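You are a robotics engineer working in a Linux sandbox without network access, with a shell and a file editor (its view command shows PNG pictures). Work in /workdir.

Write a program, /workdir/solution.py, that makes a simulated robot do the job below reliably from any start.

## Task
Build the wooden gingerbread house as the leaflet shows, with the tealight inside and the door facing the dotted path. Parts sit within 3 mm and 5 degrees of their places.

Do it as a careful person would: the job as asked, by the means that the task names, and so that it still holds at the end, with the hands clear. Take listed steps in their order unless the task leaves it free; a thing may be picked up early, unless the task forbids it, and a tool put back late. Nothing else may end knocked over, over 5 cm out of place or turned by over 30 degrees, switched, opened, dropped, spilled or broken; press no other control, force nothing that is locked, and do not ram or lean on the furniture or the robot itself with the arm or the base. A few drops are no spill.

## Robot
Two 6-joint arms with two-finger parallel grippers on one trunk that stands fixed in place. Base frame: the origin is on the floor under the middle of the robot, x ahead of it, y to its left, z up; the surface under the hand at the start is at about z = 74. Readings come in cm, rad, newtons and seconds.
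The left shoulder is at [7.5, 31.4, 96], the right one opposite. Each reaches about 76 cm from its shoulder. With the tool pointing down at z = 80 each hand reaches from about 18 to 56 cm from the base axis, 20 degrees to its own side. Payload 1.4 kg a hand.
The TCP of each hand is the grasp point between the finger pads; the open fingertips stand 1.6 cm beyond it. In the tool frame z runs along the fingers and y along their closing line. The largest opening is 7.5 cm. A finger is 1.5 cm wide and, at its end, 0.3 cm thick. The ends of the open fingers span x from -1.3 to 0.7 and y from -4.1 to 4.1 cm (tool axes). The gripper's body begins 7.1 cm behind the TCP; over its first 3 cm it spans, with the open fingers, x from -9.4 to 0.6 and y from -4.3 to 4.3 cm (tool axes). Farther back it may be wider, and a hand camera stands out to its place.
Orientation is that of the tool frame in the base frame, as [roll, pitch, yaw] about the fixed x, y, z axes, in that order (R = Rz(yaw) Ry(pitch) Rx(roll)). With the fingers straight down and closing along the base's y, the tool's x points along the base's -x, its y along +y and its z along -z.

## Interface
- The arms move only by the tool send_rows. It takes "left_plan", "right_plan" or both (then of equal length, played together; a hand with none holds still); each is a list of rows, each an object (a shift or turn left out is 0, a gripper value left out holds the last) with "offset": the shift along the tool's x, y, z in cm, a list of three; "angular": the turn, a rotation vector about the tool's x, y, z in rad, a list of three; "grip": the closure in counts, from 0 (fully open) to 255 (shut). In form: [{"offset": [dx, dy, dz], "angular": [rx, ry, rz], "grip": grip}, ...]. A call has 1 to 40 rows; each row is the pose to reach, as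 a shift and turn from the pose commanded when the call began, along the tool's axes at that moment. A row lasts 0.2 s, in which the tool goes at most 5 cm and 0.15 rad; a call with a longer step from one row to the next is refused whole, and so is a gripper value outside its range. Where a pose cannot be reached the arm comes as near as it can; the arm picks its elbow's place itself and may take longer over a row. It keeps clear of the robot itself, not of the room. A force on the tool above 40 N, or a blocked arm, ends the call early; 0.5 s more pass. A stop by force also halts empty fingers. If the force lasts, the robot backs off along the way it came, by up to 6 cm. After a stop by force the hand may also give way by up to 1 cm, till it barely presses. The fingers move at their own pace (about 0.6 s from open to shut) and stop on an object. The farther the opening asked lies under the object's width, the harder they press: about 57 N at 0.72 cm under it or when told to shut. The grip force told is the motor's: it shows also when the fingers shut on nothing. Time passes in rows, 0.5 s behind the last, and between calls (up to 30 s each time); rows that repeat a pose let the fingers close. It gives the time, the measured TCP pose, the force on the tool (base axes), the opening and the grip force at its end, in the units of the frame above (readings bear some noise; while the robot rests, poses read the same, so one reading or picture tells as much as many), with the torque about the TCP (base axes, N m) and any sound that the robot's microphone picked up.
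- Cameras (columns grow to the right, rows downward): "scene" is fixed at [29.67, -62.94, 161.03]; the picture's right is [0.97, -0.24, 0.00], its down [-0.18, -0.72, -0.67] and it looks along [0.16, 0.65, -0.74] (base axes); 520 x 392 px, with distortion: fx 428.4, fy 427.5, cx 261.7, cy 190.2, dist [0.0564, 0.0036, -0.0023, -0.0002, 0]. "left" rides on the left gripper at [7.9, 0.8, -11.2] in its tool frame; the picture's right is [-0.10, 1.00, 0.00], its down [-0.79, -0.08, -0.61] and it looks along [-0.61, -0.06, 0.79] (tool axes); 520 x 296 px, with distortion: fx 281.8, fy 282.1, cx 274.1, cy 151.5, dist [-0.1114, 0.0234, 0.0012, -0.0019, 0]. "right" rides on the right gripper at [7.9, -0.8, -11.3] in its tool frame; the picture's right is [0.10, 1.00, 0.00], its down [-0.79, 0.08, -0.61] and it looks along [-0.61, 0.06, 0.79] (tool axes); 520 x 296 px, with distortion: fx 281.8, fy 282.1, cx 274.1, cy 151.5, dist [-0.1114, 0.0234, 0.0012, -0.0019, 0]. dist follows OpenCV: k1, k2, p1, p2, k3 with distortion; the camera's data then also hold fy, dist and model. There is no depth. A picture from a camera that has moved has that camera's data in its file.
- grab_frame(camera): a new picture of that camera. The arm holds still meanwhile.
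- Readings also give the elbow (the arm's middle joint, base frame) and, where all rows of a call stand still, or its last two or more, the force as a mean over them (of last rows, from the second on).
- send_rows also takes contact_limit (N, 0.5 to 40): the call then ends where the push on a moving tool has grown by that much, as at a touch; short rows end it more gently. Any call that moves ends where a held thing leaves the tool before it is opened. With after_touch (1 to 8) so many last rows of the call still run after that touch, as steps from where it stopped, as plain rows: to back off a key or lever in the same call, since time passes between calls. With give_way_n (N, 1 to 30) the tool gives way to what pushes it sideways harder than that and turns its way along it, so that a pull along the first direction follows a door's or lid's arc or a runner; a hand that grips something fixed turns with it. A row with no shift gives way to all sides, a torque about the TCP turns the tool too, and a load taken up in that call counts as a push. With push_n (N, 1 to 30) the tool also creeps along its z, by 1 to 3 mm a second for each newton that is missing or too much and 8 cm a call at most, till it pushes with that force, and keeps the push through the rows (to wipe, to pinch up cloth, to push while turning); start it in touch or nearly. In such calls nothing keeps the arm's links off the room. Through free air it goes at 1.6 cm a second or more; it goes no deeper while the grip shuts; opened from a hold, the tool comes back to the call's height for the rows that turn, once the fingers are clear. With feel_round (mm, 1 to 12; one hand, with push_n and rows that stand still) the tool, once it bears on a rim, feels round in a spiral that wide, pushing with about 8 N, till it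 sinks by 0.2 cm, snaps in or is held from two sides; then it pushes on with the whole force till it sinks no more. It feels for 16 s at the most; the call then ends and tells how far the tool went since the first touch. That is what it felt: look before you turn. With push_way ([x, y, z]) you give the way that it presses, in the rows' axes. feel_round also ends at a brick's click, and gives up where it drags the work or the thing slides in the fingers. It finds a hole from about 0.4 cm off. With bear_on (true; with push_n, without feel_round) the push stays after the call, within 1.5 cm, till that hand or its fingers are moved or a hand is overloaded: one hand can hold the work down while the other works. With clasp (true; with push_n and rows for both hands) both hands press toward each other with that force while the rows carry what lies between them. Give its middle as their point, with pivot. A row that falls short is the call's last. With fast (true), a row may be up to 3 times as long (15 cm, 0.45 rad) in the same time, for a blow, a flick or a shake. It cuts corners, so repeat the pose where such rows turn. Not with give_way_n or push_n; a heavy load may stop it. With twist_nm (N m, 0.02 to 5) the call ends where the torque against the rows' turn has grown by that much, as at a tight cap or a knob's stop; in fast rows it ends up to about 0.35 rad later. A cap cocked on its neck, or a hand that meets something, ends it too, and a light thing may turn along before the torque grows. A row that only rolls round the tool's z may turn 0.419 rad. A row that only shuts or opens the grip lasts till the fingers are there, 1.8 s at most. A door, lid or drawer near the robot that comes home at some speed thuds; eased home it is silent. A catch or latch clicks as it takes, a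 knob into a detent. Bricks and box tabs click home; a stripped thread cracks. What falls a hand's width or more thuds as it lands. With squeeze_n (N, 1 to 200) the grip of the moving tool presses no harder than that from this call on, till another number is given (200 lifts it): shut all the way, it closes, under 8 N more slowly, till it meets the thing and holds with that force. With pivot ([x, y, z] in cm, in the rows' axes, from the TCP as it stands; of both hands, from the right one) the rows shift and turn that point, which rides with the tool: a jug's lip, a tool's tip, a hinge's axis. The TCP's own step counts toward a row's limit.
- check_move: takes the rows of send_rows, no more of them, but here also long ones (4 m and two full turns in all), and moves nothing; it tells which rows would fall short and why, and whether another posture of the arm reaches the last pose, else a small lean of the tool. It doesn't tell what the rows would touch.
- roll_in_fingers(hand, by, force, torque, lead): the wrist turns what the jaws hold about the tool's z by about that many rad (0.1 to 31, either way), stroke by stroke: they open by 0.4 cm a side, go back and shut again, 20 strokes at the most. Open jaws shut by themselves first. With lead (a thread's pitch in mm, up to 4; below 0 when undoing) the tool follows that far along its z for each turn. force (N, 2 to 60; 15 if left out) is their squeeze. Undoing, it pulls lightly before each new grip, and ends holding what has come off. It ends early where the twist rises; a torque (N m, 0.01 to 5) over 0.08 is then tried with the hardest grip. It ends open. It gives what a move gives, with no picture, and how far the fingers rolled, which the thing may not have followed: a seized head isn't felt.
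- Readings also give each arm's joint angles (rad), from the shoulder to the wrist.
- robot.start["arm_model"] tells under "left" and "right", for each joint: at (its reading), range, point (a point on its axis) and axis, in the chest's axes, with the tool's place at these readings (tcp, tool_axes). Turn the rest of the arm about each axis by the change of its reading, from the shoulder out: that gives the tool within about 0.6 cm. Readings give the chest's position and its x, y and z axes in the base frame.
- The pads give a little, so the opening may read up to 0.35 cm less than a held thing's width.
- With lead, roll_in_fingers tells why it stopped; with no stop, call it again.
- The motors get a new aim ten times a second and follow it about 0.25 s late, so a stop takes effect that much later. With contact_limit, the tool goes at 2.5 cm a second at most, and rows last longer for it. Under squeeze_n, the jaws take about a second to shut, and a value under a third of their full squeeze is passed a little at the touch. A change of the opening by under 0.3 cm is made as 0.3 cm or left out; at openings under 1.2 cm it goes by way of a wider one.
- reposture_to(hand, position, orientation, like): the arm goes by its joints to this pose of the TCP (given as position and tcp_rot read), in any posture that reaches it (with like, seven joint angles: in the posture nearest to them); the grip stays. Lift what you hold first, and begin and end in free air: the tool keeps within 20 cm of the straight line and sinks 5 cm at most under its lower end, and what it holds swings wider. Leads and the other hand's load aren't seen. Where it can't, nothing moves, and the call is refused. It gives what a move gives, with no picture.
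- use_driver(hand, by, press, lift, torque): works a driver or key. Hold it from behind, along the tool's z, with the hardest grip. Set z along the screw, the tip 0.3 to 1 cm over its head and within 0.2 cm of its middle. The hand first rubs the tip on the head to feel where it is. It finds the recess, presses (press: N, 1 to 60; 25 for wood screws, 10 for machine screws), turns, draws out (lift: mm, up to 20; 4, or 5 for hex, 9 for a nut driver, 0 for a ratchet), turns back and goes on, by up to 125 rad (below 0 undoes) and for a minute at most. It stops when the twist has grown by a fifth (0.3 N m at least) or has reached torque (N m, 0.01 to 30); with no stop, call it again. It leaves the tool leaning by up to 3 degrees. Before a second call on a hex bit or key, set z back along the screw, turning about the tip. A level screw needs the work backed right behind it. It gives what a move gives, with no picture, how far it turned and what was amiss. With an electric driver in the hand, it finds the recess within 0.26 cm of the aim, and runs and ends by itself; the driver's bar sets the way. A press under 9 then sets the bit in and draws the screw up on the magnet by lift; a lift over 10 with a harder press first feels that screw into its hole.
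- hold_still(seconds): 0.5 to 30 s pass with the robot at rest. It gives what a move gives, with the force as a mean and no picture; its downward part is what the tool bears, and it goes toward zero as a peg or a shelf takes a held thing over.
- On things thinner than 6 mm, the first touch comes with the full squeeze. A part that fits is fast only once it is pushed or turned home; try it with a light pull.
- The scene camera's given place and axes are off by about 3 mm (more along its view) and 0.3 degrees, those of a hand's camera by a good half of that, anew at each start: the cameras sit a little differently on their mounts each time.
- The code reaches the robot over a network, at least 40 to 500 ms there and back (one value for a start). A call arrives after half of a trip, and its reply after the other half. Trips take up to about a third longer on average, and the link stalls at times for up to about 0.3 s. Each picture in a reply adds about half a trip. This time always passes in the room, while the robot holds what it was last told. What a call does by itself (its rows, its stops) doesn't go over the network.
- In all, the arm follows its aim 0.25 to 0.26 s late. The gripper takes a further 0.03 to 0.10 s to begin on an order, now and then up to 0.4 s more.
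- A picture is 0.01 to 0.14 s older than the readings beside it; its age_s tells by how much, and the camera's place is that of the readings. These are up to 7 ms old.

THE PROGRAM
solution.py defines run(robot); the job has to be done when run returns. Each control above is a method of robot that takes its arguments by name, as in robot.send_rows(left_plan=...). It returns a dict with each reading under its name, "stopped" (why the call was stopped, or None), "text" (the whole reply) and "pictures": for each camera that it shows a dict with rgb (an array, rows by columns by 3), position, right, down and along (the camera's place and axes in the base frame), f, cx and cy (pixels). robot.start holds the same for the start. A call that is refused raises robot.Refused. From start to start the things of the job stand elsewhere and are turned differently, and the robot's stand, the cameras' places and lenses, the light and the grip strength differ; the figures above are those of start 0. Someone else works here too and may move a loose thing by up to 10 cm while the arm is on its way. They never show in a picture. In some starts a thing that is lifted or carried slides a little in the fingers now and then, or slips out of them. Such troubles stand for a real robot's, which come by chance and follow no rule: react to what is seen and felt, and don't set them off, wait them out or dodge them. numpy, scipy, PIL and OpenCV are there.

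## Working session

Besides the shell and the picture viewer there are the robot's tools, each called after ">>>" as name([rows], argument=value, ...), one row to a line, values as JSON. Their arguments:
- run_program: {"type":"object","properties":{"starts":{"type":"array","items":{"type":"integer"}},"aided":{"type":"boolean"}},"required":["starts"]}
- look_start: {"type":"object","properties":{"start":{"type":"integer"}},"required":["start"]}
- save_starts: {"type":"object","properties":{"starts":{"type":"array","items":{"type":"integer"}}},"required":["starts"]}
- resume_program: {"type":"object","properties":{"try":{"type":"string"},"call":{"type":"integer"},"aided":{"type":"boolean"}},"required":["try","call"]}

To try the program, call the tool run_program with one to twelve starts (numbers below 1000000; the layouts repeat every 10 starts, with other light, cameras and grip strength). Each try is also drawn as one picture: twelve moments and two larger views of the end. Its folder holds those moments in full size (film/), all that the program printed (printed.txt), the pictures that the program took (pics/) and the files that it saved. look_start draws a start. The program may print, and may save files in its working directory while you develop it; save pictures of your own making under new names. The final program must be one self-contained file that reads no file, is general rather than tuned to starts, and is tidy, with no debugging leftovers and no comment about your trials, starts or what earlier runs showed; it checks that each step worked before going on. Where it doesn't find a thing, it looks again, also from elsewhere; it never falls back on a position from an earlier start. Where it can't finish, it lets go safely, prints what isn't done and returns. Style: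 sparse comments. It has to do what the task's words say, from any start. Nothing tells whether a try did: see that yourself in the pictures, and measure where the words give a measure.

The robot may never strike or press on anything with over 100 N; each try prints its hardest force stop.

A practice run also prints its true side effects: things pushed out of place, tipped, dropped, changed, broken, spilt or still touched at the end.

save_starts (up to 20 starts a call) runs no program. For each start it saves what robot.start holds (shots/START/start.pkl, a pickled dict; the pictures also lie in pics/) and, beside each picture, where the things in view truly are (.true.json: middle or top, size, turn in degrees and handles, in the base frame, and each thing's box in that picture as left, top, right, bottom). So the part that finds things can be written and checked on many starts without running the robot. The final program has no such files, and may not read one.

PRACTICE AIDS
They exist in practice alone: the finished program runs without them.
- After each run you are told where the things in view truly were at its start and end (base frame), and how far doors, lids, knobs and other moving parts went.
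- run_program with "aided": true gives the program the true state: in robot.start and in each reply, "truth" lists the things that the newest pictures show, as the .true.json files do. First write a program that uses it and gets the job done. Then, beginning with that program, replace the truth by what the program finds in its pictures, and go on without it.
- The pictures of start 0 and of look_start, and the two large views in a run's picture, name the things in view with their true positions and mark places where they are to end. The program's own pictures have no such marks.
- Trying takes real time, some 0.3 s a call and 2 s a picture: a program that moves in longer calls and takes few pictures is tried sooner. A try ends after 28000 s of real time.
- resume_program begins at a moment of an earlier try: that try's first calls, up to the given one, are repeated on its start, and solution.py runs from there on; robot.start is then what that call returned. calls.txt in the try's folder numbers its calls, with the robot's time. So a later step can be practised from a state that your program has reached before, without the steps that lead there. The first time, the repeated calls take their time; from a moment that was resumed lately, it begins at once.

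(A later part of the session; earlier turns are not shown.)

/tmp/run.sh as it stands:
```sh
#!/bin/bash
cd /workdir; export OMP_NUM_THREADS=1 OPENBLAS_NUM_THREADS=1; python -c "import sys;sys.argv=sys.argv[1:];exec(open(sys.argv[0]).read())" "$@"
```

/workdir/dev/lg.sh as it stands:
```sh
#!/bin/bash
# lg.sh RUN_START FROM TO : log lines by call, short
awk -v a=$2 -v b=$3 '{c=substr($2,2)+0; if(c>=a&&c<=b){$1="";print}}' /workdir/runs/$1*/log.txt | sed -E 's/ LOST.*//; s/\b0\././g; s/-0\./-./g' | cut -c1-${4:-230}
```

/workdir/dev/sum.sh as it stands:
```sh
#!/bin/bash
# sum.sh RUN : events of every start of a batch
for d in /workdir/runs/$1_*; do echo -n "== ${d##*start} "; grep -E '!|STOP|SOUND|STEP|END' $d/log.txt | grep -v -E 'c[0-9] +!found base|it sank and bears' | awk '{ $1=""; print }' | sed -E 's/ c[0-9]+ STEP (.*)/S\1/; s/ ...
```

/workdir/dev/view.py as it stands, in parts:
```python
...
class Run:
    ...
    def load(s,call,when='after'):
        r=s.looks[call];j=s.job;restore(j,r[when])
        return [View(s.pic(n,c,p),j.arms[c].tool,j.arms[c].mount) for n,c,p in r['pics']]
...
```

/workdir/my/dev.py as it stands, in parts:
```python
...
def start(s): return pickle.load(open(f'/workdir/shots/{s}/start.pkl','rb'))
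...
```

View /tmp/v.png

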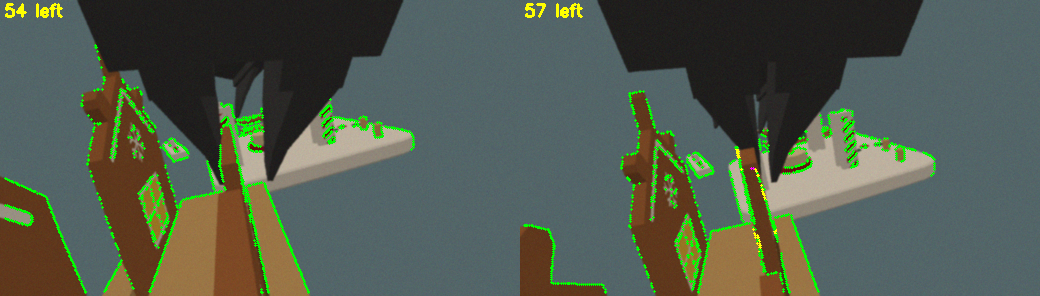

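>>> run_program(starts=[160,161,162,163,164,165,166,167,168,169])

```text
start 160: the program ran to its end; ended at 1400 s after 618 calls; force stops 0; side effects: none; picture: runs/027_start160/film.png
truly, at the start (base frame, cm): snowy house base middle [57.7, 2.4, 77.8], turned -84.0 degrees; door gable middle [59.1, 37.8, 81.0], turned -82.0 degrees; window gable middle [60.6, 26.3, 81.0], turned -82.0 degrees; side wall middle [54.3, 37.2, 77.9], turned -82.0 degrees; side wall middle [55.8, 25.7, 77.9], turned -82.0 degrees; roof panel middle [51.6, -17.4, 75.2], turned -88.0 degrees; roof panel middle [51.2, -29.5, 75.2], turned -91.0 degrees; ridge bar middle [67.7, -17.9, 75.2], turned -12.0 degrees; chimney middle [62.7, -34.8, 75.6], turned -100.0 degrees; battery tealight middle [42.5, 11.2, 75.8], turned -110.0 degrees; wooden fir middle [36.4, 19.5, 77.1], turned -61.0 degrees; wooden fir middle [44.5, 29.1, 77.1], turned -108.0 degrees; striped lamp post middle [49.1, 35.9, 77.1], turned -84.0 degrees; slotted wall holder middle [57.4, 31.8, 75.1], turned -82.0 degrees
truly, at the end (base frame, cm): snowy house base middle [57.6, 2.4, 77.8], turned -84.0 degrees; door gable middle [55.4, 2.2, 81.8], turned -84.0 degrees; window gable middle [65.4, 3.2, 81.8], turned -84.0 degrees; side wall middle [59.9, 7.1, 78.7], turned 6.0 degrees; roof panel middle [59.9, 7.0, 84.2], turned 96.0 degrees; roof panel middle [60.8, -1.7, 84.2], turned -84.0 degrees; ridge bar middle [60.5, 2.7, 87.6], turned 96.0 degrees; chimney middle [60.6, 2.8, 89.1], turned -20.0 degrees; wooden fir middle [51.2, -5.4, 78.7], turned -59.0 degrees; wooden fir middle [49.8, 8.7, 78.7], turned -73.0 degrees; striped lamp post middle [49.1, 4.5, 78.7], turned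 37.0 degrees

start 161: the program ran to its end; ended at 1224 s after 569 calls; force stops 0; side effects: none; picture: runs/027_start161/film.png
truly, at the start (base frame, cm): snowy house base middle [52.3, 2.9, 77.8], turned -96.0 degrees; door gable middle [58.1, 33.5, 81.0], turned -90.0 degrees; window gable middle [58.0, 21.9, 81.0], turned -90.0 degrees; side wall middle [53.3, 33.6, 77.9], turned -90.0 degrees; side wall middle [53.2, 22.0, 77.9], turned -90.0 degrees; roof panel middle [50.8, -14.7, 75.2], turned -93.0 degrees; roof panel middle [42.7, -31.0, 75.2], turned -110.0 degrees; ridge bar middle [63.0, -18.5, 75.2], turned 3.0 degrees; chimney middle [56.5, -30.3, 75.6], turned -103.0 degrees; battery tealight middle [36.0, 15.1, 75.8], turned -97.0 degrees; wooden fir middle [38.9, 21.1, 77.1], turned -107.0 degrees; wooden fir middle [36.9, 30.1, 77.1], turned -119.0 degrees; striped lamp post middle [47.2, 35.9, 77.1], turned -85.0 degrees; slotted wall holder middle [55.6, 27.7, 75.1], turned -90.0 degrees
truly, at the end (base frame, cm): snowy house base middle [52.3, 2.9, 77.8], turned -96.0 degrees; door gable middle [50.1, 3.2, 81.8], turned -96.0 degrees; side wall middle [54.6, -1.9, 78.7], turned 173.0 degrees; side wall middle [55.6, 7.1, 78.7], turned -7.0 degrees; roof panel middle [55.4, 7.0, 84.2], turned 84.0 degrees; roof panel middle [54.5, -1.7, 84.2], turned -96.0 degrees; ridge bar middle [55.2, 2.6, 87.6], turned 83.0 degrees; chimney middle [55.2, 2.7, 89.1], turned -25.0 degrees; wooden fir middle [46.0, 10.7, 78.7], turned -64.0 degrees; wooden fir middle [44.4, -3.3, 78.7], turned -137.0 degrees; striped lamp post middle [44.4, 6.8, 78.7], turned -34.0 degrees

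start 162: the program ran to its end; ended at 1410 s after 837 calls; force stops 0; side effects: none; picture: runs/027_start162/film.png
truly, at the start (base frame, cm): snowy house base middle [49.2, 2.3, 77.8], turned -100.0 degrees; door gable middle [59.1, 33.8, 81.0], turned -80.0 degrees; window gable middle [61.2, 22.4, 81.0], turned -80.0 degrees; side wall middle [54.4, 33.0, 77.9], turned -80.0 degrees; side wall middle [56.5, 21.6, 77.9], turned -80.0 degrees; roof panel middle [45.3, -15.3, 75.2], turned -91.0 degrees; roof panel middle [45.9, -31.0, 75.2], turned -79.0 degrees; ridge bar middle [59.2, -18.1, 75.2], turned -22.0 degrees; chimney middle [71.6, -30.7, 75.6], turned -102.0 degrees; battery tealight middle [47.0, 17.5, 75.8], turned -90.0 degrees; wooden fir middle [43.5, 23.9, 77.1], turned -68.0 degrees; wooden fir middle [43.1, 30.4, 77.1], turned -84.0 degrees; striped lamp post middle [47.7, 36.3, 77.1], turned -67.0 degrees; slotted wall holder middle [57.8, 27.7, 75.1], turned -80.0 degrees
truly, at the end (base frame, cm): snowy house base middle [49.3, 2.3, 77.8], turned -100.0 degrees; door gable middle [47.0, 2.6, 81.8], turned -100.0 degrees; window gable middle [56.9, 1.0, 81.8], turned -100.0 degrees; side wall middle [51.1, -2.6, 78.7], turned -10.0 degrees; side wall middle [52.7, 6.2, 78.7], turned -10.0 degrees; roof panel middle [52.8, 6.1, 84.2], turned 80.0 degrees; roof panel middle [51.2, -2.5, 84.2], turned -100.0 degrees; ridge bar middle [52.2, 1.9, 87.6], turned 80.0 degrees; chimney middle [52.2, 1.9, 89.1], turned -17.0 degrees; wooden fir middle [43.5, 10.5, 78.7], turned -129.0 degrees; wooden fir middle [41.0, -3.5, 78.7], turned 15.0 degrees; striped lamp post middle [41.6, 6.6, 78.7], turned -36.0 degrees

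start 163: the program ran to its end; ended at 1271 s after 575 calls; force stops 0; side effects: none; picture: runs/027_start163/film.png
truly, at the start (base frame, cm): snowy house base middle [50.6, 2.1, 77.8], turned -86.0 degrees; door gable middle [63.8, 31.9, 81.0], turned -93.0 degrees; window gable middle [63.2, 20.3, 81.0], turned -93.0 degrees; side wall middle [59.0, 32.1, 77.9], turned -93.0 degrees; side wall middle [58.4, 20.5, 77.9], turned -93.0 degrees; roof panel middle [47.3, -16.4, 75.2], turned -84.0 degrees; roof panel middle [47.0, -31.9, 75.2], turned -81.0 degrees; ridge bar middle [67.1, -14.1, 75.2], turned 16.0 degrees; chimney middle [57.7, -33.7, 75.6], turned -82.0 degrees; battery tealight middle [35.6, 12.3, 75.8], turned -95.0 degrees; wooden fir middle [37.5, 22.6, 77.1], turned -112.0 degrees; wooden fir middle [36.4, 29.9, 77.1], turned -114.0 degrees; striped lamp post middle [49.9, 39.3, 77.1], turned -108.0 degrees; slotted wall holder middle [61.1, 26.2, 75.1], turned -93.0 degrees
truly, at the end (base frame, cm): snowy house base middle [50.6, 2.1, 77.8], turned -86.0 degrees; door gable middle [48.3, 2.0, 81.8], turned -86.0 degrees; window gable middle [58.3, 2.7, 81.8], turned -86.0 degrees; side wall middle [52.9, 6.8, 78.7], turned -176.0 degrees; side wall middle [53.7, -2.2, 78.7], turned 4.0 degrees; roof panel middle [53.7, -2.0, 84.2], turned -86.0 degrees; roof panel middle [52.9, 6.7, 84.2], turned 94.0 degrees; ridge bar middle [53.4, 2.3, 87.6], turned 94.0 degrees; chimney middle [53.5, 2.3, 89.1], turned 25.0 degrees; wooden fir middle [44.0, -5.5, 78.7], turned -12.0 degrees; wooden fir middle [42.9, 8.6, 78.7], turned -97.0 degrees; striped lamp post middle [42.1, 4.5, 78.7], turned 48.0 degrees

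start 164: the program ran to its end; ended at 1141 s after 593 calls; force stops 0; side effects: none; picture: runs/027_start164/film.png
truly, at the start (base frame, cm): snowy house base middle [57.1, 3.1, 77.8], turned -85.0 degrees; door gable middle [59.7, 34.1, 81.0], turned -80.0 degrees; window gable middle [61.8, 22.7, 81.0], turned -80.0 degrees; side wall middle [55.0, 33.3, 77.9], turned -80.0 degrees; side wall middle [57.1, 21.9, 77.9], turned -80.0 degrees; roof panel middle [44.4, -17.3, 75.2], turned -93.0 degrees; roof panel middle [45.6, -31.8, 75.2], turned -70.0 degrees; ridge bar middle [65.2, -17.5, 75.2], turned -15.0 degrees; chimney middle [73.3, -18.6, 75.6], turned -84.0 degrees; battery tealight middle [44.4, 18.9, 75.8], turned -110.0 degrees; wooden fir middle [35.1, 18.6, 77.1], turned -126.0 degrees; wooden fir middle [38.4, 26.6, 77.1], turned -71.0 degrees; striped lamp post middle [48.2, 41.4, 77.1], turned -101.0 degrees; slotted wall holder middle [58.4, 28.0, 75.1], turned -80.0 degrees
truly, at the end (base frame, cm): snowy house base middle [57.1, 3.1, 77.8], turned -85.0 degrees; door gable middle [54.9, 2.9, 81.8], turned -85.0 degrees; window gable middle [64.9, 3.7, 81.8], turned -85.0 degrees; side wall middle [59.4, 7.8, 78.7], turned 5.0 degrees; roof panel middle [59.5, 7.7, 84.2], turned 95.0 degrees; roof panel middle [60.4, -1.1, 84.2], turned -85.0 degrees; ridge bar middle [59.7, 3.2, 87.6], turned -85.0 degrees; chimney middle [59.8, 3.2, 89.1], turned -66.0 degrees; wooden fir middle [50.6, -4.6, 78.7], turned -122.0 degrees; wooden fir middle [49.4, 9.5, 78.7], turned -47.0 degrees; striped lamp post middle [48.7, 5.3, 78.7], turned -49.0 degrees

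start 165: the program ran to its end; ended at 1272 s after 604 calls; force stops 0; side effects: none; picture: runs/027_start165/film.png
truly, at the start (base frame, cm): snowy house base middle [50.4, 3.5, 77.8], turned -92.0 degrees; door gable middle [63.1, 33.5, 81.0], turned -82.0 degrees; window gable middle [64.7, 22.0, 81.0], turned -82.0 degrees; side wall middle [58.3, 32.9, 77.9], turned -82.0 degrees; side wall middle [59.9, 21.4, 77.9], turned -82.0 degrees; roof panel middle [44.0, -14.6, 75.2], turned -89.0 degrees; roof panel middle [40.3, -27.1, 75.2], turned -87.0 degrees; ridge bar middle [61.5, -17.3, 75.2], turned -38.0 degrees; chimney middle [65.0, -33.6, 75.6], turned -63.0 degrees; battery tealight middle [45.2, 17.7, 75.8], turned -84.0 degrees; wooden fir middle [49.0, 23.5, 77.1], turned -59.0 degrees; wooden fir middle [35.5, 26.7, 77.1], turned -113.0 degrees; striped lamp post middle [47.9, 28.9, 77.1], turned -69.0 degrees
truly, at the end (base frame, cm): snowy house base middle [50.4, 3.5, 77.8], turned -92.0 degrees; door gable middle [48.1, 3.6, 81.8], turned -92.0 degrees; side wall middle [53.0, -1.1, 78.7], turned -2.0 degrees; side wall middle [53.2, 7.9, 78.7], turned -2.0 degrees; roof panel middle [52.9, -1.0, 84.2], turned -92.0 degrees; roof panel middle [53.2, 7.8, 84.2], turned 88.0 degrees; ridge bar middle [53.2, 3.6, 87.6], turned -92.0 degrees; wooden fir middle [43.4, 10.8, 78.7], turned -34.0 degrees; wooden fir middle [43.0, -3.4, 78.7], turned -132.0 degrees; striped lamp post middle [42.2, 6.7, 78.7], turned 13.0 degrees

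start 166: the program ran to its end; ended at 1183 s after 591 calls; force stops 0; side effects: none; picture: runs/027_start166/film.png
truly, at the start (base frame, cm): snowy house base middle [54.8, 3.3, 77.8], turned -90.0 degrees; door gable middle [60.4, 34.4, 81.0], turned -85.0 degrees; window gable middle [61.4, 22.9, 81.0], turned -85.0 degrees; side wall middle [55.6, 34.0, 77.9], turned -85.0 degrees; side wall middle [56.6, 22.4, 77.9], turned -85.0 degrees; roof panel middle [45.7, -15.5, 75.2], turned -71.0 degrees; roof panel middle [43.4, -29.5, 75.2], turned -99.0 degrees; ridge bar middle [63.4, -20.0, 75.2], turned 12.0 degrees; chimney middle [73.3, -25.9, 75.6], turned -58.0 degrees; battery tealight middle [38.3, 11.2, 75.8], turned -59.0 degrees; wooden fir middle [40.2, 19.3, 77.1], turned -96.0 degrees; wooden fir middle [40.5, 32.8, 77.1], turned -110.0 degrees; striped lamp post middle [47.3, 29.3, 77.1], turned -117.0 degrees
truly, at the end (base frame, cm): snowy house base middle [54.8, 3.2, 77.8], turned -90.0 degrees; door gable middle [52.6, 3.3, 81.8], turned -90.0 degrees; side wall middle [57.5, -1.3, 78.7], turned -1.0 degrees; side wall middle [57.6, 7.7, 78.7], turned -1.0 degrees; roof panel middle [57.7, 7.6, 84.2], turned 89.0 degrees; roof panel middle [57.6, -1.2, 84.2], turned -91.0 degrees; ridge bar middle [57.7, 3.2, 87.6], turned 90.0 degrees; chimney middle [57.7, 3.2, 89.1], turned -16.0 degrees; wooden fir middle [47.6, -3.8, 78.7], turned -108.0 degrees; wooden fir middle [47.8, 10.4, 78.7], turned -86.0 degrees; striped lamp post middle [46.6, 6.3, 78.7], turned -46.0 degrees

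start 167: the program ran to its end; ended at 1196 s after 557 calls; force stops 0; side effects: none; picture: runs/027_start167/film.png
truly, at the start (base frame, cm): snowy house base middle [49.0, 0.3, 77.8], turned -91.0 degrees; door gable middle [60.8, 30.7, 81.0], turned -98.0 degrees; window gable middle [59.2, 19.3, 81.0], turned -98.0 degrees; side wall middle [56.0, 31.4, 77.9], turned -98.0 degrees; side wall middle [54.5, 19.9, 77.9], turned -98.0 degrees; roof panel middle [47.8, -17.0, 75.2], turned -95.0 degrees; roof panel middle [44.9, -29.8, 75.2], turned -95.0 degrees; ridge bar middle [63.0, -18.6, 75.2], turned -14.0 degrees; chimney middle [71.7, -29.1, 75.6], turned -73.0 degrees; battery tealight middle [45.5, 14.9, 75.8], turned -112.0 degrees; wooden fir middle [40.4, 22.2, 77.1], turned -53.0 degrees; wooden fir middle [47.6, 25.4, 77.1], turned -65.0 degrees; striped lamp post middle [37.5, 28.2, 77.1], turned -89.0 degrees; slotted wall holder middle [57.6, 25.3, 75.1], turned -98.0 degrees
truly, at the end (base frame, cm): snowy house base middle [49.1, 0.4, 77.8], turned -91.0 degrees; door gable middle [46.8, 0.4, 81.8], turned -92.0 degrees; window gable middle [56.8, 0.2, 81.8], turned -91.0 degrees; side wall middle [51.7, -4.2, 78.7], turned 178.0 degrees; side wall middle [52.0, 4.8, 78.7], turned -2.0 degrees; roof panel middle [51.9, 4.7, 84.2], turned 88.0 degrees; roof panel middle [51.7, -4.1, 84.2], turned -92.0 degrees; ridge bar middle [51.9, 0.2, 87.6], turned -92.0 degrees; chimney middle [51.9, 0.2, 89.1], turned 8.0 degrees; wooden fir middle [41.7, -6.6, 78.7], turned 56.0 degrees; wooden fir middle [42.1, 7.6, 78.7], turned -21.0 degrees; striped lamp post middle [40.9, 3.5, 78.7], turned -127.0 degrees

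start 168: the program ran to its end; ended at 1400 s after 621 calls; force stops 0; side effects: none; picture: runs/027_start168/film.png
truly, at the start (base frame, cm): snowy house base middle [49.3, 12.8, 77.8], turned -85.0 degrees; door gable middle [60.4, 43.9, 81.0], turned -68.0 degrees; window gable middle [64.8, 33.2, 81.0], turned -68.0 degrees; side wall middle [55.9, 42.1, 77.9], turned -68.0 degrees; side wall middle [60.4, 31.4, 77.9], turned -68.0 degrees; roof panel middle [46.3, -7.2, 75.2], turned -85.0 degrees; roof panel middle [50.1, -22.0, 75.2], turned -72.0 degrees; ridge bar middle [63.3, -6.4, 75.2], turned -13.0 degrees; chimney middle [64.5, -19.8, 75.6], turned -93.0 degrees; battery tealight middle [48.0, 29.2, 75.8], turned -120.0 degrees; wooden fir middle [39.5, 27.4, 77.1], turned -95.0 degrees; wooden fir middle [42.4, 38.7, 77.1], turned -58.0 degrees; striped lamp post middle [47.7, 42.5, 77.1], turned -54.0 degrees; slotted wall holder middle [60.4, 37.6, 75.1], turned -68.0 degrees
truly, at the end (base frame, cm): snowy house base middle [49.3, 12.8, 77.8], turned -85.0 degrees; door gable middle [47.1, 12.6, 81.8], turned -85.0 degrees; window gable middle [57.0, 13.4, 81.8], turned -85.0 degrees; side wall middle [52.4, 8.5, 78.7], turned 5.0 degrees; side wall middle [51.6, 17.5, 78.7], turned 4.0 degrees; roof panel middle [52.4, 8.6, 84.2], turned -85.0 degrees; roof panel middle [51.6, 17.4, 84.2], turned 95.0 degrees; ridge bar middle [52.0, 13.0, 87.6], turned -85.0 degrees; chimney middle [51.9, 13.0, 89.1], turned -100.0 degrees; wooden fir middle [42.7, 5.1, 78.7], turned 29.0 degrees; wooden fir middle [41.6, 19.2, 78.7], turned -112.0 degrees; striped lamp post middle [40.8, 15.1, 78.7], turned -149.0 degrees

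start 169: the program ran to its end; ended at 1406 s after 613 calls; force stops 0; side effects: none; picture: runs/027_start169/film.png
truly, at the start (base frame, cm): snowy house base middle [57.6, 2.3, 77.8], turned -100.0 degrees; door gable middle [61.1, 33.4, 81.0], turned -102.0 degrees; window gable middle [58.7, 22.1, 81.0], turned -102.0 degrees; side wall middle [56.4, 34.4, 77.9], turned -102.0 degrees; side wall middle [54.0, 23.1, 77.9], turned -102.0 degrees; roof panel middle [50.4, -16.6, 75.2], turned -100.0 degrees; roof panel middle [42.3, -30.3, 75.2], turned -89.0 degrees; ridge bar middle [61.8, -18.5, 75.2], turned -10.0 degrees; chimney middle [54.3, -30.1, 75.6], turned -79.0 degrees; battery tealight middle [43.1, 18.4, 75.8], turned -104.0 degrees; wooden fir middle [40.3, 24.7, 77.1], turned -83.0 degrees; wooden fir middle [42.0, 29.9, 77.1], turned -93.0 degrees; striped lamp post middle [46.1, 34.9, 77.1], turned -123.0 degrees
truly, at the end (base frame, cm): snowy house base middle [57.6, 2.3, 77.8], turned -100.0 degrees; door gable middle [55.4, 2.6, 81.8], turned -100.0 degrees; window gable middle [65.3, 0.9, 81.8], turned -100.0 degrees; side wall middle [61.2, 6.2, 78.7], turned 170.0 degrees; side wall middle [59.6, -2.6, 78.7], turned 170.0 degrees; roof panel middle [61.1, 6.1, 84.2], turned 80.0 degrees; roof panel middle [59.6, -2.5, 84.2], turned -100.0 degrees; ridge bar middle [60.4, 1.9, 87.6], turned 80.0 degrees; chimney middle [60.5, 1.9, 89.1], turned 33.0 degrees; wooden fir middle [49.3, -3.4, 78.7], turned -27.0 degrees; wooden fir middle [51.9, 10.5, 78.7], turned -148.0 degrees; striped lamp post middle [50.1, 6.6, 78.7], turned -112.0 degrees
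```

```bash
cd /workdir && bash dev/sum.sh 027; cat runs/027_*/printed.txt; ls runs/027_start165/film; cp -r src /tmp/src_027
```

```text
== 160 S-1; c328 gone roof panel 113 309; c328 T:the roof panel has moved; c332 found roof panel;S7; c618 END;
== 161 S-1; c569 END;
== 162 S-1; c701 slip [-0.03 -0.04 -0.00 -0.4 1.5 -0.1] 147 -> 172;S10; c837 END;
== 163 S-1; c130 gone holder 43 217; c132 found holder;S3; c575 END;
== 164 S-1; c593 END;
== 165 S-1; c254 STOP send_rows stopped in row 14 (right hand): the held thing le; c255 T:right arm: stopped in row 14 (right hand): the held thing left; c261 found roof panel; c277 gone roof panel 40 324; c282 found roof panel;S6; c604 END;
== 166 S-1; c10 found base;S0; c101 gone holder 0 0;S2; c122 found holder;S3; c591 END;
== 167 S-1; c557 END;
== 168 S-1; c14 found base;S0; c443 gone chimney 0 224; c443 found chimney; c443 T:the chimney has moved;S9; c621 END;
== 169 S-1; c49 slip [0.02 -0.02 0.17 2.2 1.6 -0.1] 24 -> 43;S1; c613 END;
00_0s.png
01_59s.png
02_103s.png
03_153s.png
04_224s.png
05_312s.png
06_393s.png
07_543s.png
08_750s.png
09_931s.png
10_1094s.png
11_1272s.png
```

View /workdir/runs/027_start165/film.png

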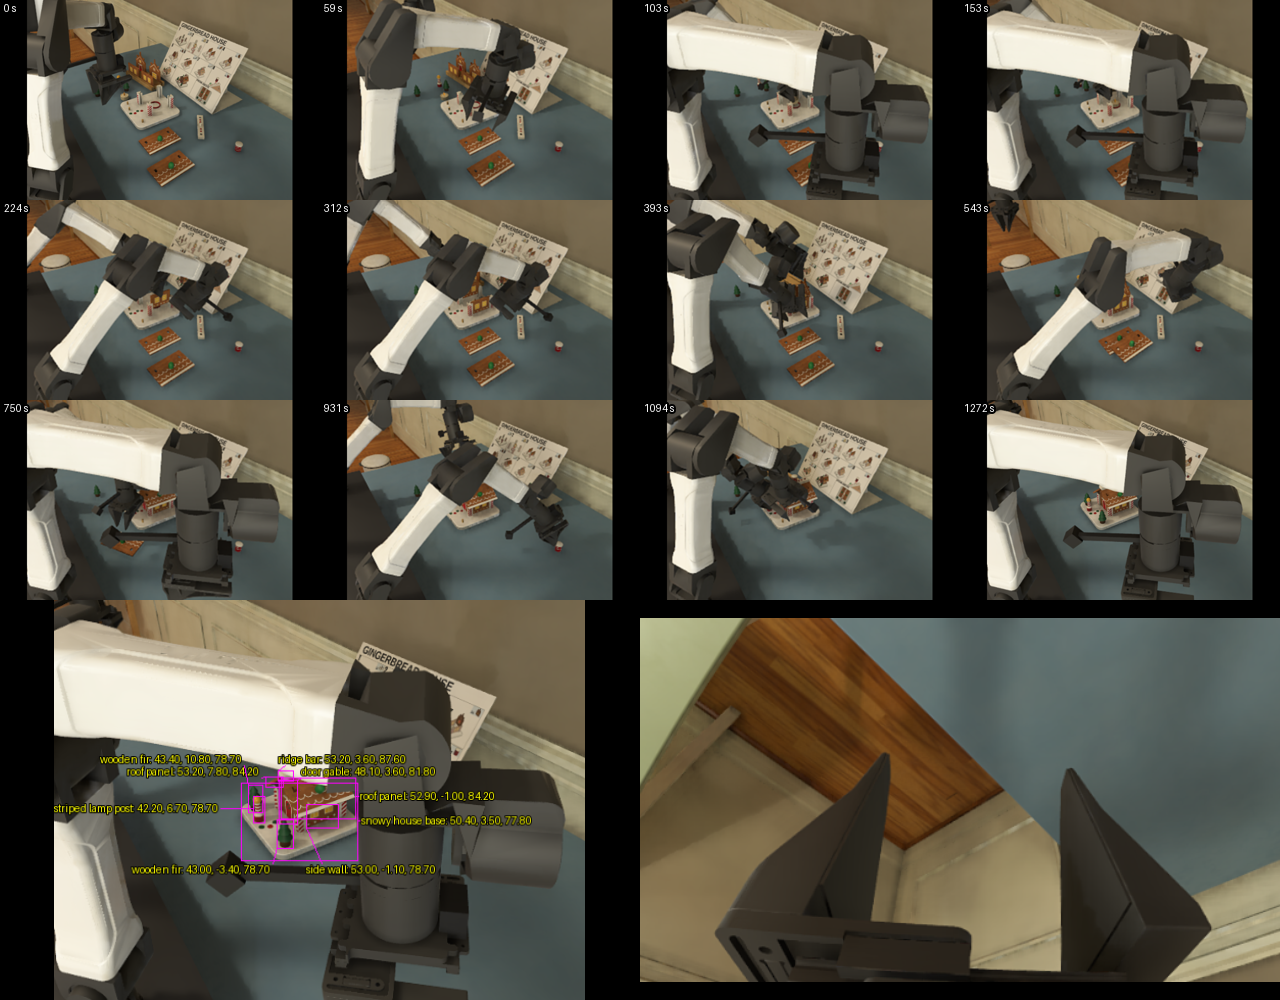

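```bash
cd /workdir && grep -E 'built' runs/027_start165/log.txt | tail -4 | cut -c1-200; bash dev/lg.sh 027_start165 250 290 150 | grep -v -E 'align|slide|jaws'; for s in 160 162 168 169; do grep -E 'STEP' runs/027_start$s/log.txt | awk '{printf "%s ", $2}'; echo; done; /tmp/run.sh dev/view.py 027_start165 261,277,282,$(grep look runs/027_start165/log.txt | tail -1 | awk '{print substr($2,2)}') k=1 cols=2
```

```text
  832 c487     built ro[0.11 0.05 0.07 -0.1 0.2 -0.0] ri[-0.13 0.08 0.02 0.0 -0.5 -0.0] ch[-0.17 0.13 0.05 0.4 0.4 0.1] play [np.float64(1.0), np.float64(1.2)]
  893 c523     built ri[-0.03 0.03 0.07 0.0 0.0 0.0] ch[0.00 0.00 0.00 0.0 0.0 -0.0] la[0.02 0.03 -0.03 -0.1 0.0 -0.0] play [np.float64(0.5), np.float64(1.3)]
  937 c563     built ch[0.00 0.00 0.00 0.0 0.0 -0.0] la[0.02 0.00 -0.02 0.1 -0.0 0.0] fi[0.04 -0.10 0.07 -1.3 -0.6 -0.9] play [0.2, np.float64(1.3)]
  982 c602     built la[0.04 0.01 -0.02 0.1 0.1 -0.0] fi[-0.02 -0.02 0.01 0.0 0.4 -0.0] fi[0.01 0.01 0.04 0.0 1.1 -0.1] play [np.float64(0.2), np.float64(1.4)]
 c252 look r ro:296/315 ro:153/153 ch:150/155 | r[-.01 -.02 .01 .0 .0 .0] | held[.01 .01 -.01 -.2 -.7 .1]
 c252 PLACE roof panel
 c252 part [26.11 -12.05 11.42 -2.0 -40.6 4.7]
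 c253 travel left 1 to [ 25.06 49.09 102.07] qerr [ 0 -14 9 -7 1 -3]
 c254 STOP send_rows stopped in row 14 (right hand): the held thing left the tool; the commanded pose is now the measured one []
 c255 !TROUBLE right arm: stopped in row 14 (right hand): the held thing left the tool; the commanded pose is now the measured one
 c256 travel right 1 to [44.49 -6.88 97.02] qerr [ 1 2 3 -1 3 1]
 c257 look r ba:261/331 ro:130/141 te:33/65 ri:125/127 si:89/135 si:164/177 do:78/136 wi:266/272 | r[-.09 -.02 -.01 .0 -.3 .0]
 c258 travel right 1 to [ 46.52 -29.58 93.9 ] qerr [ 0 1 11 -3 2 6]
 c259 look r ro:62/115 ri:207/207 ch:90/94 | r[-.11 .03 -.03 -.1 -.2 -.1]
 c260 travel right 1 to [ 59.01 -19.69 97.55] qerr [-2 0 -8 -5 0 -4]
 c261 !found roof panel [ 46.77 -15.22] -> [ 45.99 -19.9 ] -82.9
 c261 look r ba:157/158 ro:275/293 ro:159/296 ri:170/171 | r[-.07 -.05 -.04 .3 -.1 .0]
 c261 PICK right roof panel [ 44.15 -14.79 74. ] tool z [-.02 .08 -1. ]
 c263 travel right 1 to [ 47.29 -25.82 86.16] qerr [ 1 9 -10 0 -1 -1]
 c264 look r ba:52/59 ro:249/304 ro:109/261 ri:279/281 | r[-.08 -.02 .04 .1 -.2 .0]
 c265 travel right 1 to [ 44.37 -15.23 83.47] qerr [ 2 0 -4 0 -2 9]
 c266 look r ba:309/320 ro:89/174 ro:145/317 si:300/300 si:118/139 wi:201/206 | r[.07 .01 .01 -.1 .1 -.0]
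 c268 look r ba:301/322 ro:199/318 ro:148/332 si:298/303 si:69/92 wi:73/76 | r[.10 -.03 -.02 .2 -.0 .1]
 c270 look r ba:299/315 ro:163/324 ro:163/319 si:301/304 si:76/87 wi:88/89 | r[.01 -.01 -.02 .0 .0 -.0]
 c272 look r ba:164/166 ro:161/325 ro:128/329 si:316/316 | r[.03 -.01 .03 .1 -.0 .0]
 c275 look r ba:222/224 ro:108/326 ro:111/326 si:309/320 | r[.02 -.08 .14 -.0 -.1 -.1] | held[-.02 -.01 -.03 .4 .1 -.2]
 c275 PLACE roof panel
 c275 part [16.71 -9.04 3.22 -1.0 -40.1 2.1]
 c276 travel right 2 to [ 58.25 -15.56 87.98] qerr [-2 9 -2 4 3 -2]
 c277 !gone roof panel 40 324
 c277 look r ba:114/128 ho:70/70 ro:317/329 si:66/84 | r[.04 .02 .02 -.1 .1 -.0] | held[.00 .00 .01 -.3 .5 .1]
 c278 travel right 1 to [53.1 -3.45 86.75] qerr [ 5 2 7 -6 6 -1]
 c280 travel left 1 to [43.21 9.77 85.48] qerr [ 8 5 -5 -2 2 0]
 c280 watcher 2 [33.21 18.18 90.1 ] [ .71 -.64 -.29]
 c282 !found roof panel [ 45.46 -19.85] -> [ 47.17 -21.37] -89.8
 c282 look r+l ba:610/626 ho:64/68 ro:159/159 ro:496/542 si:310/310 si:196/199 do:303/326 wi:244/251 | l[.03 .06 -.02 -.2 -.1 .1] r[.04 -.02 .04 -.1 .
 c282 part [.20 -.13 2.26 -.9 -.5 .6]
 c288 look r+l ba:621/629 ho:64/68 ro:156/156 ro:451/494 si:295/296 si:194/195 do:300/327 wi:248/260 | l[.01 .02 -.02 -.0 -.1 .0] r[.12 .06 .08 -.1 .2
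 c288 part [.19 .09 1.30 -.3 -.2 -.0]
c2 c16 c57 c113 c156 c196 c247 c291 c367 c441 c485 c527 c572 
c2 c21 c70 c186 c223 c322 c433 c486 c555 c602 c648 c717 c799 
c2 c28 c79 c131 c172 c214 c264 c309 c390 c434 c488 c534 c581 
c2 c16 c68 c126 c173 c221 c263 c302 c399 c442 c490 c529 c566 
```

View /tmp/v.png

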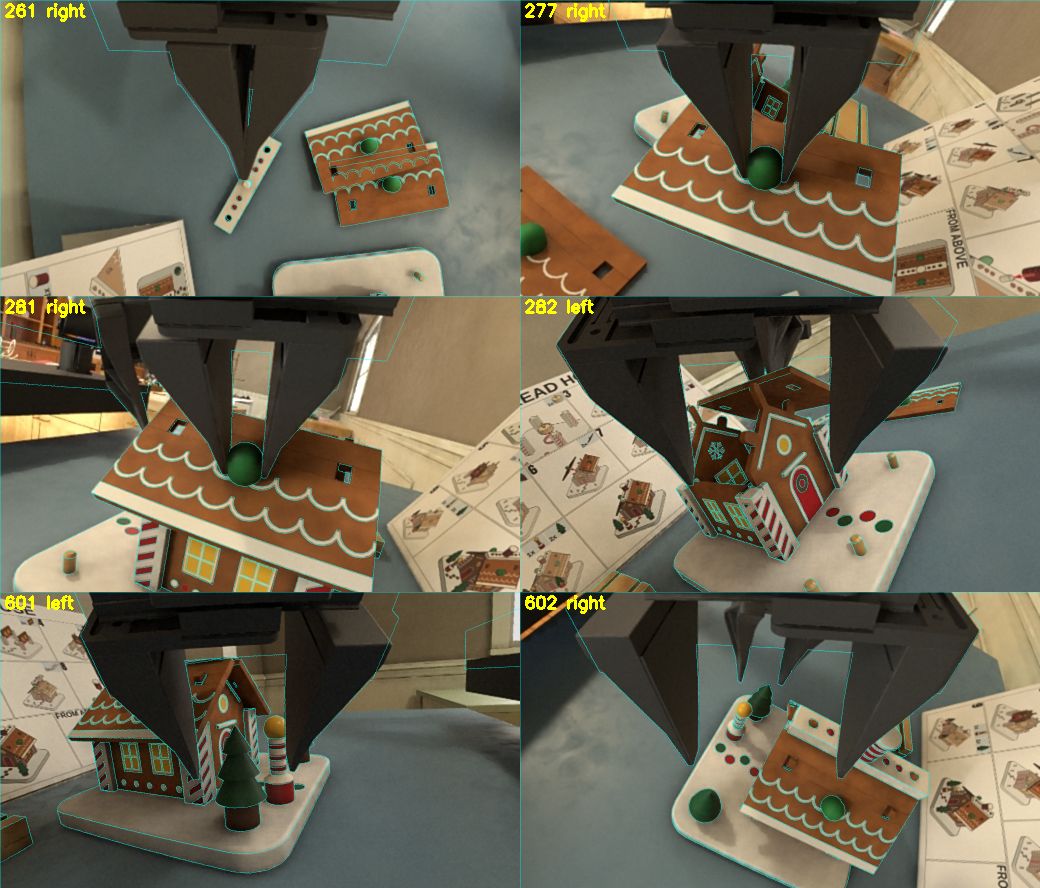

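```bash
cd /workdir && bash dev/lg.sh 027_start162 84 186 120 | grep -E 'align|part|watcher|sink|press|sits|PLACE' | awk '{printf "%s;", $0} /sink|watcher/{print ""}' | sed 's/  */ /g' | cut -c1-700; echo; bash dev/lg.sh 027_start162 236 322 120 | grep -E 'align|part|watcher|sink|press|sits|PLACE' | awk '{printf "%s;", $0} /sink|watcher/{print ""}' | sed 's/  */ /g' | cut -c1-700
```

```text
 c84 PLACE side wall; c84 part [-3.00 35.81 1.67 5.9 -3.6 -69.4]; c86 watcher 2 [ 51.53 -30.63 87.96] [-. .95 -.31];
 c88 part [-.37 -.11 7.19 .6 1.0 -1.1]; c101 align [-.06 .10 -.05 .2 .3 .5]; c113 align [.12 .03 .09 .3 -.1 .1]; c124 align [-.03 -.06 .03 .2 .3 -.3] ok; c124 sink;
 c136 press 5 [ 2. 29. . -14. 1. 2.]; c186 sits [-.03 -.04 .02 -.3 -.0 -.3] ok;

 c237 PLACE window gable; c237 part [-22.19 .33 1.58 -.1 .4 20.9]; c240 watcher 2 [ 64.46 -26.14 88.26] [-.18 .94 -.3 ];
 c261 align [-.01 .06 -.07 .0 .3 .0] ok; c261 sink;
 c322 sits [-.01 .07 .02 .2 .0 -.1] ok;
```

```bash
cd /workdir && bash dev/lg.sh 027_start162 124 160 150 | grep -v 'look'; cat runs/027_start162/calls.txt | sed -n 126,150p | cut -c1-80
```

```text
 c124 align [-.03 -.06 .03 .2 .3 -.3] ok
 c124 sink
 c125 dip [ . 15.] -> [ . 11. -2. . . -2.] F [-1.9, 2.5, -.3]
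 c136 press 5 [ 2. 29. . -14. 1. 2.]
 c146 slide [-1.07 -.07 -1.08 -.8 1.4 .5] -> [-.16 .02 -.07 .0 .1 -.1] F [.4, -.8, .6] w .51
 c156 slide [-.98 .00 -1.14 -.2 .2 .2] -> [.07 .02 -.03 -.2 .3 -.1] F [.6, -.5, .3] w .51
126 257.3 s grab_frame
127 257.5 s grab_frame
128 258.7 s hold_still
129 258.9 s grab_frame
130 260.1 s hold_still
131 260.2 s grab_frame
132 261.4 s hold_still
133 261.6 s grab_frame
134 262.8 s hold_still
135 265.4 s send_rows
136 266.3 s send_rows
137 266.4 s grab_frame
138 266.6 s grab_frame
139 267.8 s hold_still
140 267.9 s grab_frame
141 269.1 s hold_still
142 269.3 s grab_frame
143 270.5 s hold_still
144 270.6 s grab_frame
145 271.8 s hold_still
146 275.3 s send_rows
147 275.4 s grab_frame
148 275.6 s grab_frame
149 276.9 s hold_still
150 277.1 s grab_frame
```

```bash
cd /workdir && cat > /tmp/t.py <<'E'
import pickle,numpy as np,json,glob
for s in range(20):
    d=pickle.load(open(f'/workdir/shots/{s}/start.pkl','rb'))
    p=d['pictures']['scene'];t=json.load(open(glob.glob(f'/workdir/shots/{s}/pics/*scene.true.json')[0]))
    if s==0: print(type(t),[x.get('name') for x in (t if isinstance(t,list) else t['things'])])
    if s<11: print(s,np.round(p['position'],1),np.round(np.degrees(np.arctan2(p['right'][1],p['right'][0])),1),d['left_position'],d['right_position'],d['chest position'])
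E
python /tmp/t.py; head -c 600 dev/truths.py
```

```text
<class 'dict'> ['snowy house base', 'door gable', 'window gable', 'side wall', 'side wall', 'roof panel', 'roof panel', 'ridge bar', 'chimney', 'battery tealight', 'wooden fir', 'wooden fir', 'striped lamp post', 'slotted wall holder']
0 [ 29.7 -62.9 161. ] -13.6 [22.8, 49.8, 96.73] [29.02, -42.18, 101.04] [0.01, 0.0, 95.99]
1 [ 25.   57.  168.7] -159.3 [22.61, 49.92, 99.62] [29.09, -41.75, 96.68] [0.0, -0.0, 96.01]
2 [  6.5  55.4 166.6] -146.5 [22.83, 50.4, 96.74] [29.17, -41.79, 96.81] [-0.0, -0.01, 96.02]
3 [ 11.9 -74.5 192.7] -21.9 [22.87, 49.76, 99.22] [28.91, -42.09, 96.83] [-0.01, -0.0, 96.01]
4 [ 22.2  96.1 171.2] -164.1 [32.59, 22.24, 100.65] [29.19, -41.53, 96.61] [0.0, 0.0, 95.98]
5 [-22.2  75.2 227.2] -139.1 [30.47, 25.1, 96.97] [26.88, -3.31, 97.12] [0.02, 0.01, 95.99]
6 [ 26.4   2.5 185.6] -56.9 [23.26, 49.38, 101.17] [31.56, -10.46, 97.07] [-0.0, 0.0, 95.98]
7 [ 23.2 -66.3 147.1] -22.4 [23.39, 49.38, 96.74] [26.53, -7.34, 100.14] [0.0, -0.0, 96.0]
8 [ 25.9 -45.  166.3] -22.5 [27.96, 30.94, 103.22] [30.83, -37.72, 97.02] [-0.01, 0.01, 96.0]
9 [ 16.  106.3 152.2] -163.0 [36.39, 24.76, 97.02] [32.22, -9.38, 97.06] [-0.01, 0.01, 96.0]
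10 [ 25.5  72.8 156.9] -161.7 [22.92, 49.77, 100.25] [31.85, -9.99, 97.04] [0.0, 0.01, 96.0]
TRUTHS={0: [('base', [[0.1045, 0.9945, 0.0, 60.4349], [-0.9945, 0.1045, 0.0, 2.6875], [0.0, 0.0, 1.0, 74.0], [0.0, 0.0, 0.0, 1.0]]), ('holder', [[0.1392, 0.9903, 0.0, 57.4], [-0.9903, 0.1392, 0.0, 31.8], [0.0, 0.0, 1.0, 74.0], [0.0, 0.0, 0.0, 1.0]]), ('tealight', [[-0.342, 0.9397, 0.0, 42.5], [-0.9397, -0.342, 0.0, 11.2], [0.0, 0.0, 1.0, 74.0], [0.0, 0.0, 0.0, 1.0]]), ('side wall', [[0.1392, 0.9903, 0.0, 54.3], [-0.9903, 0.1392, 0.0, 37.2], [0.0, 0.0, 1.0, 74.8], [0.0, 0.0, 0.0, 1.0]]), ('side wall', [[0.1392, 0.9903, 0.0, 55.8], [-0.9903, 0.1392, 0.0, 25.7], [0.0, 0.0, 1.0, 74.8], [0.0, 0.0, 
```

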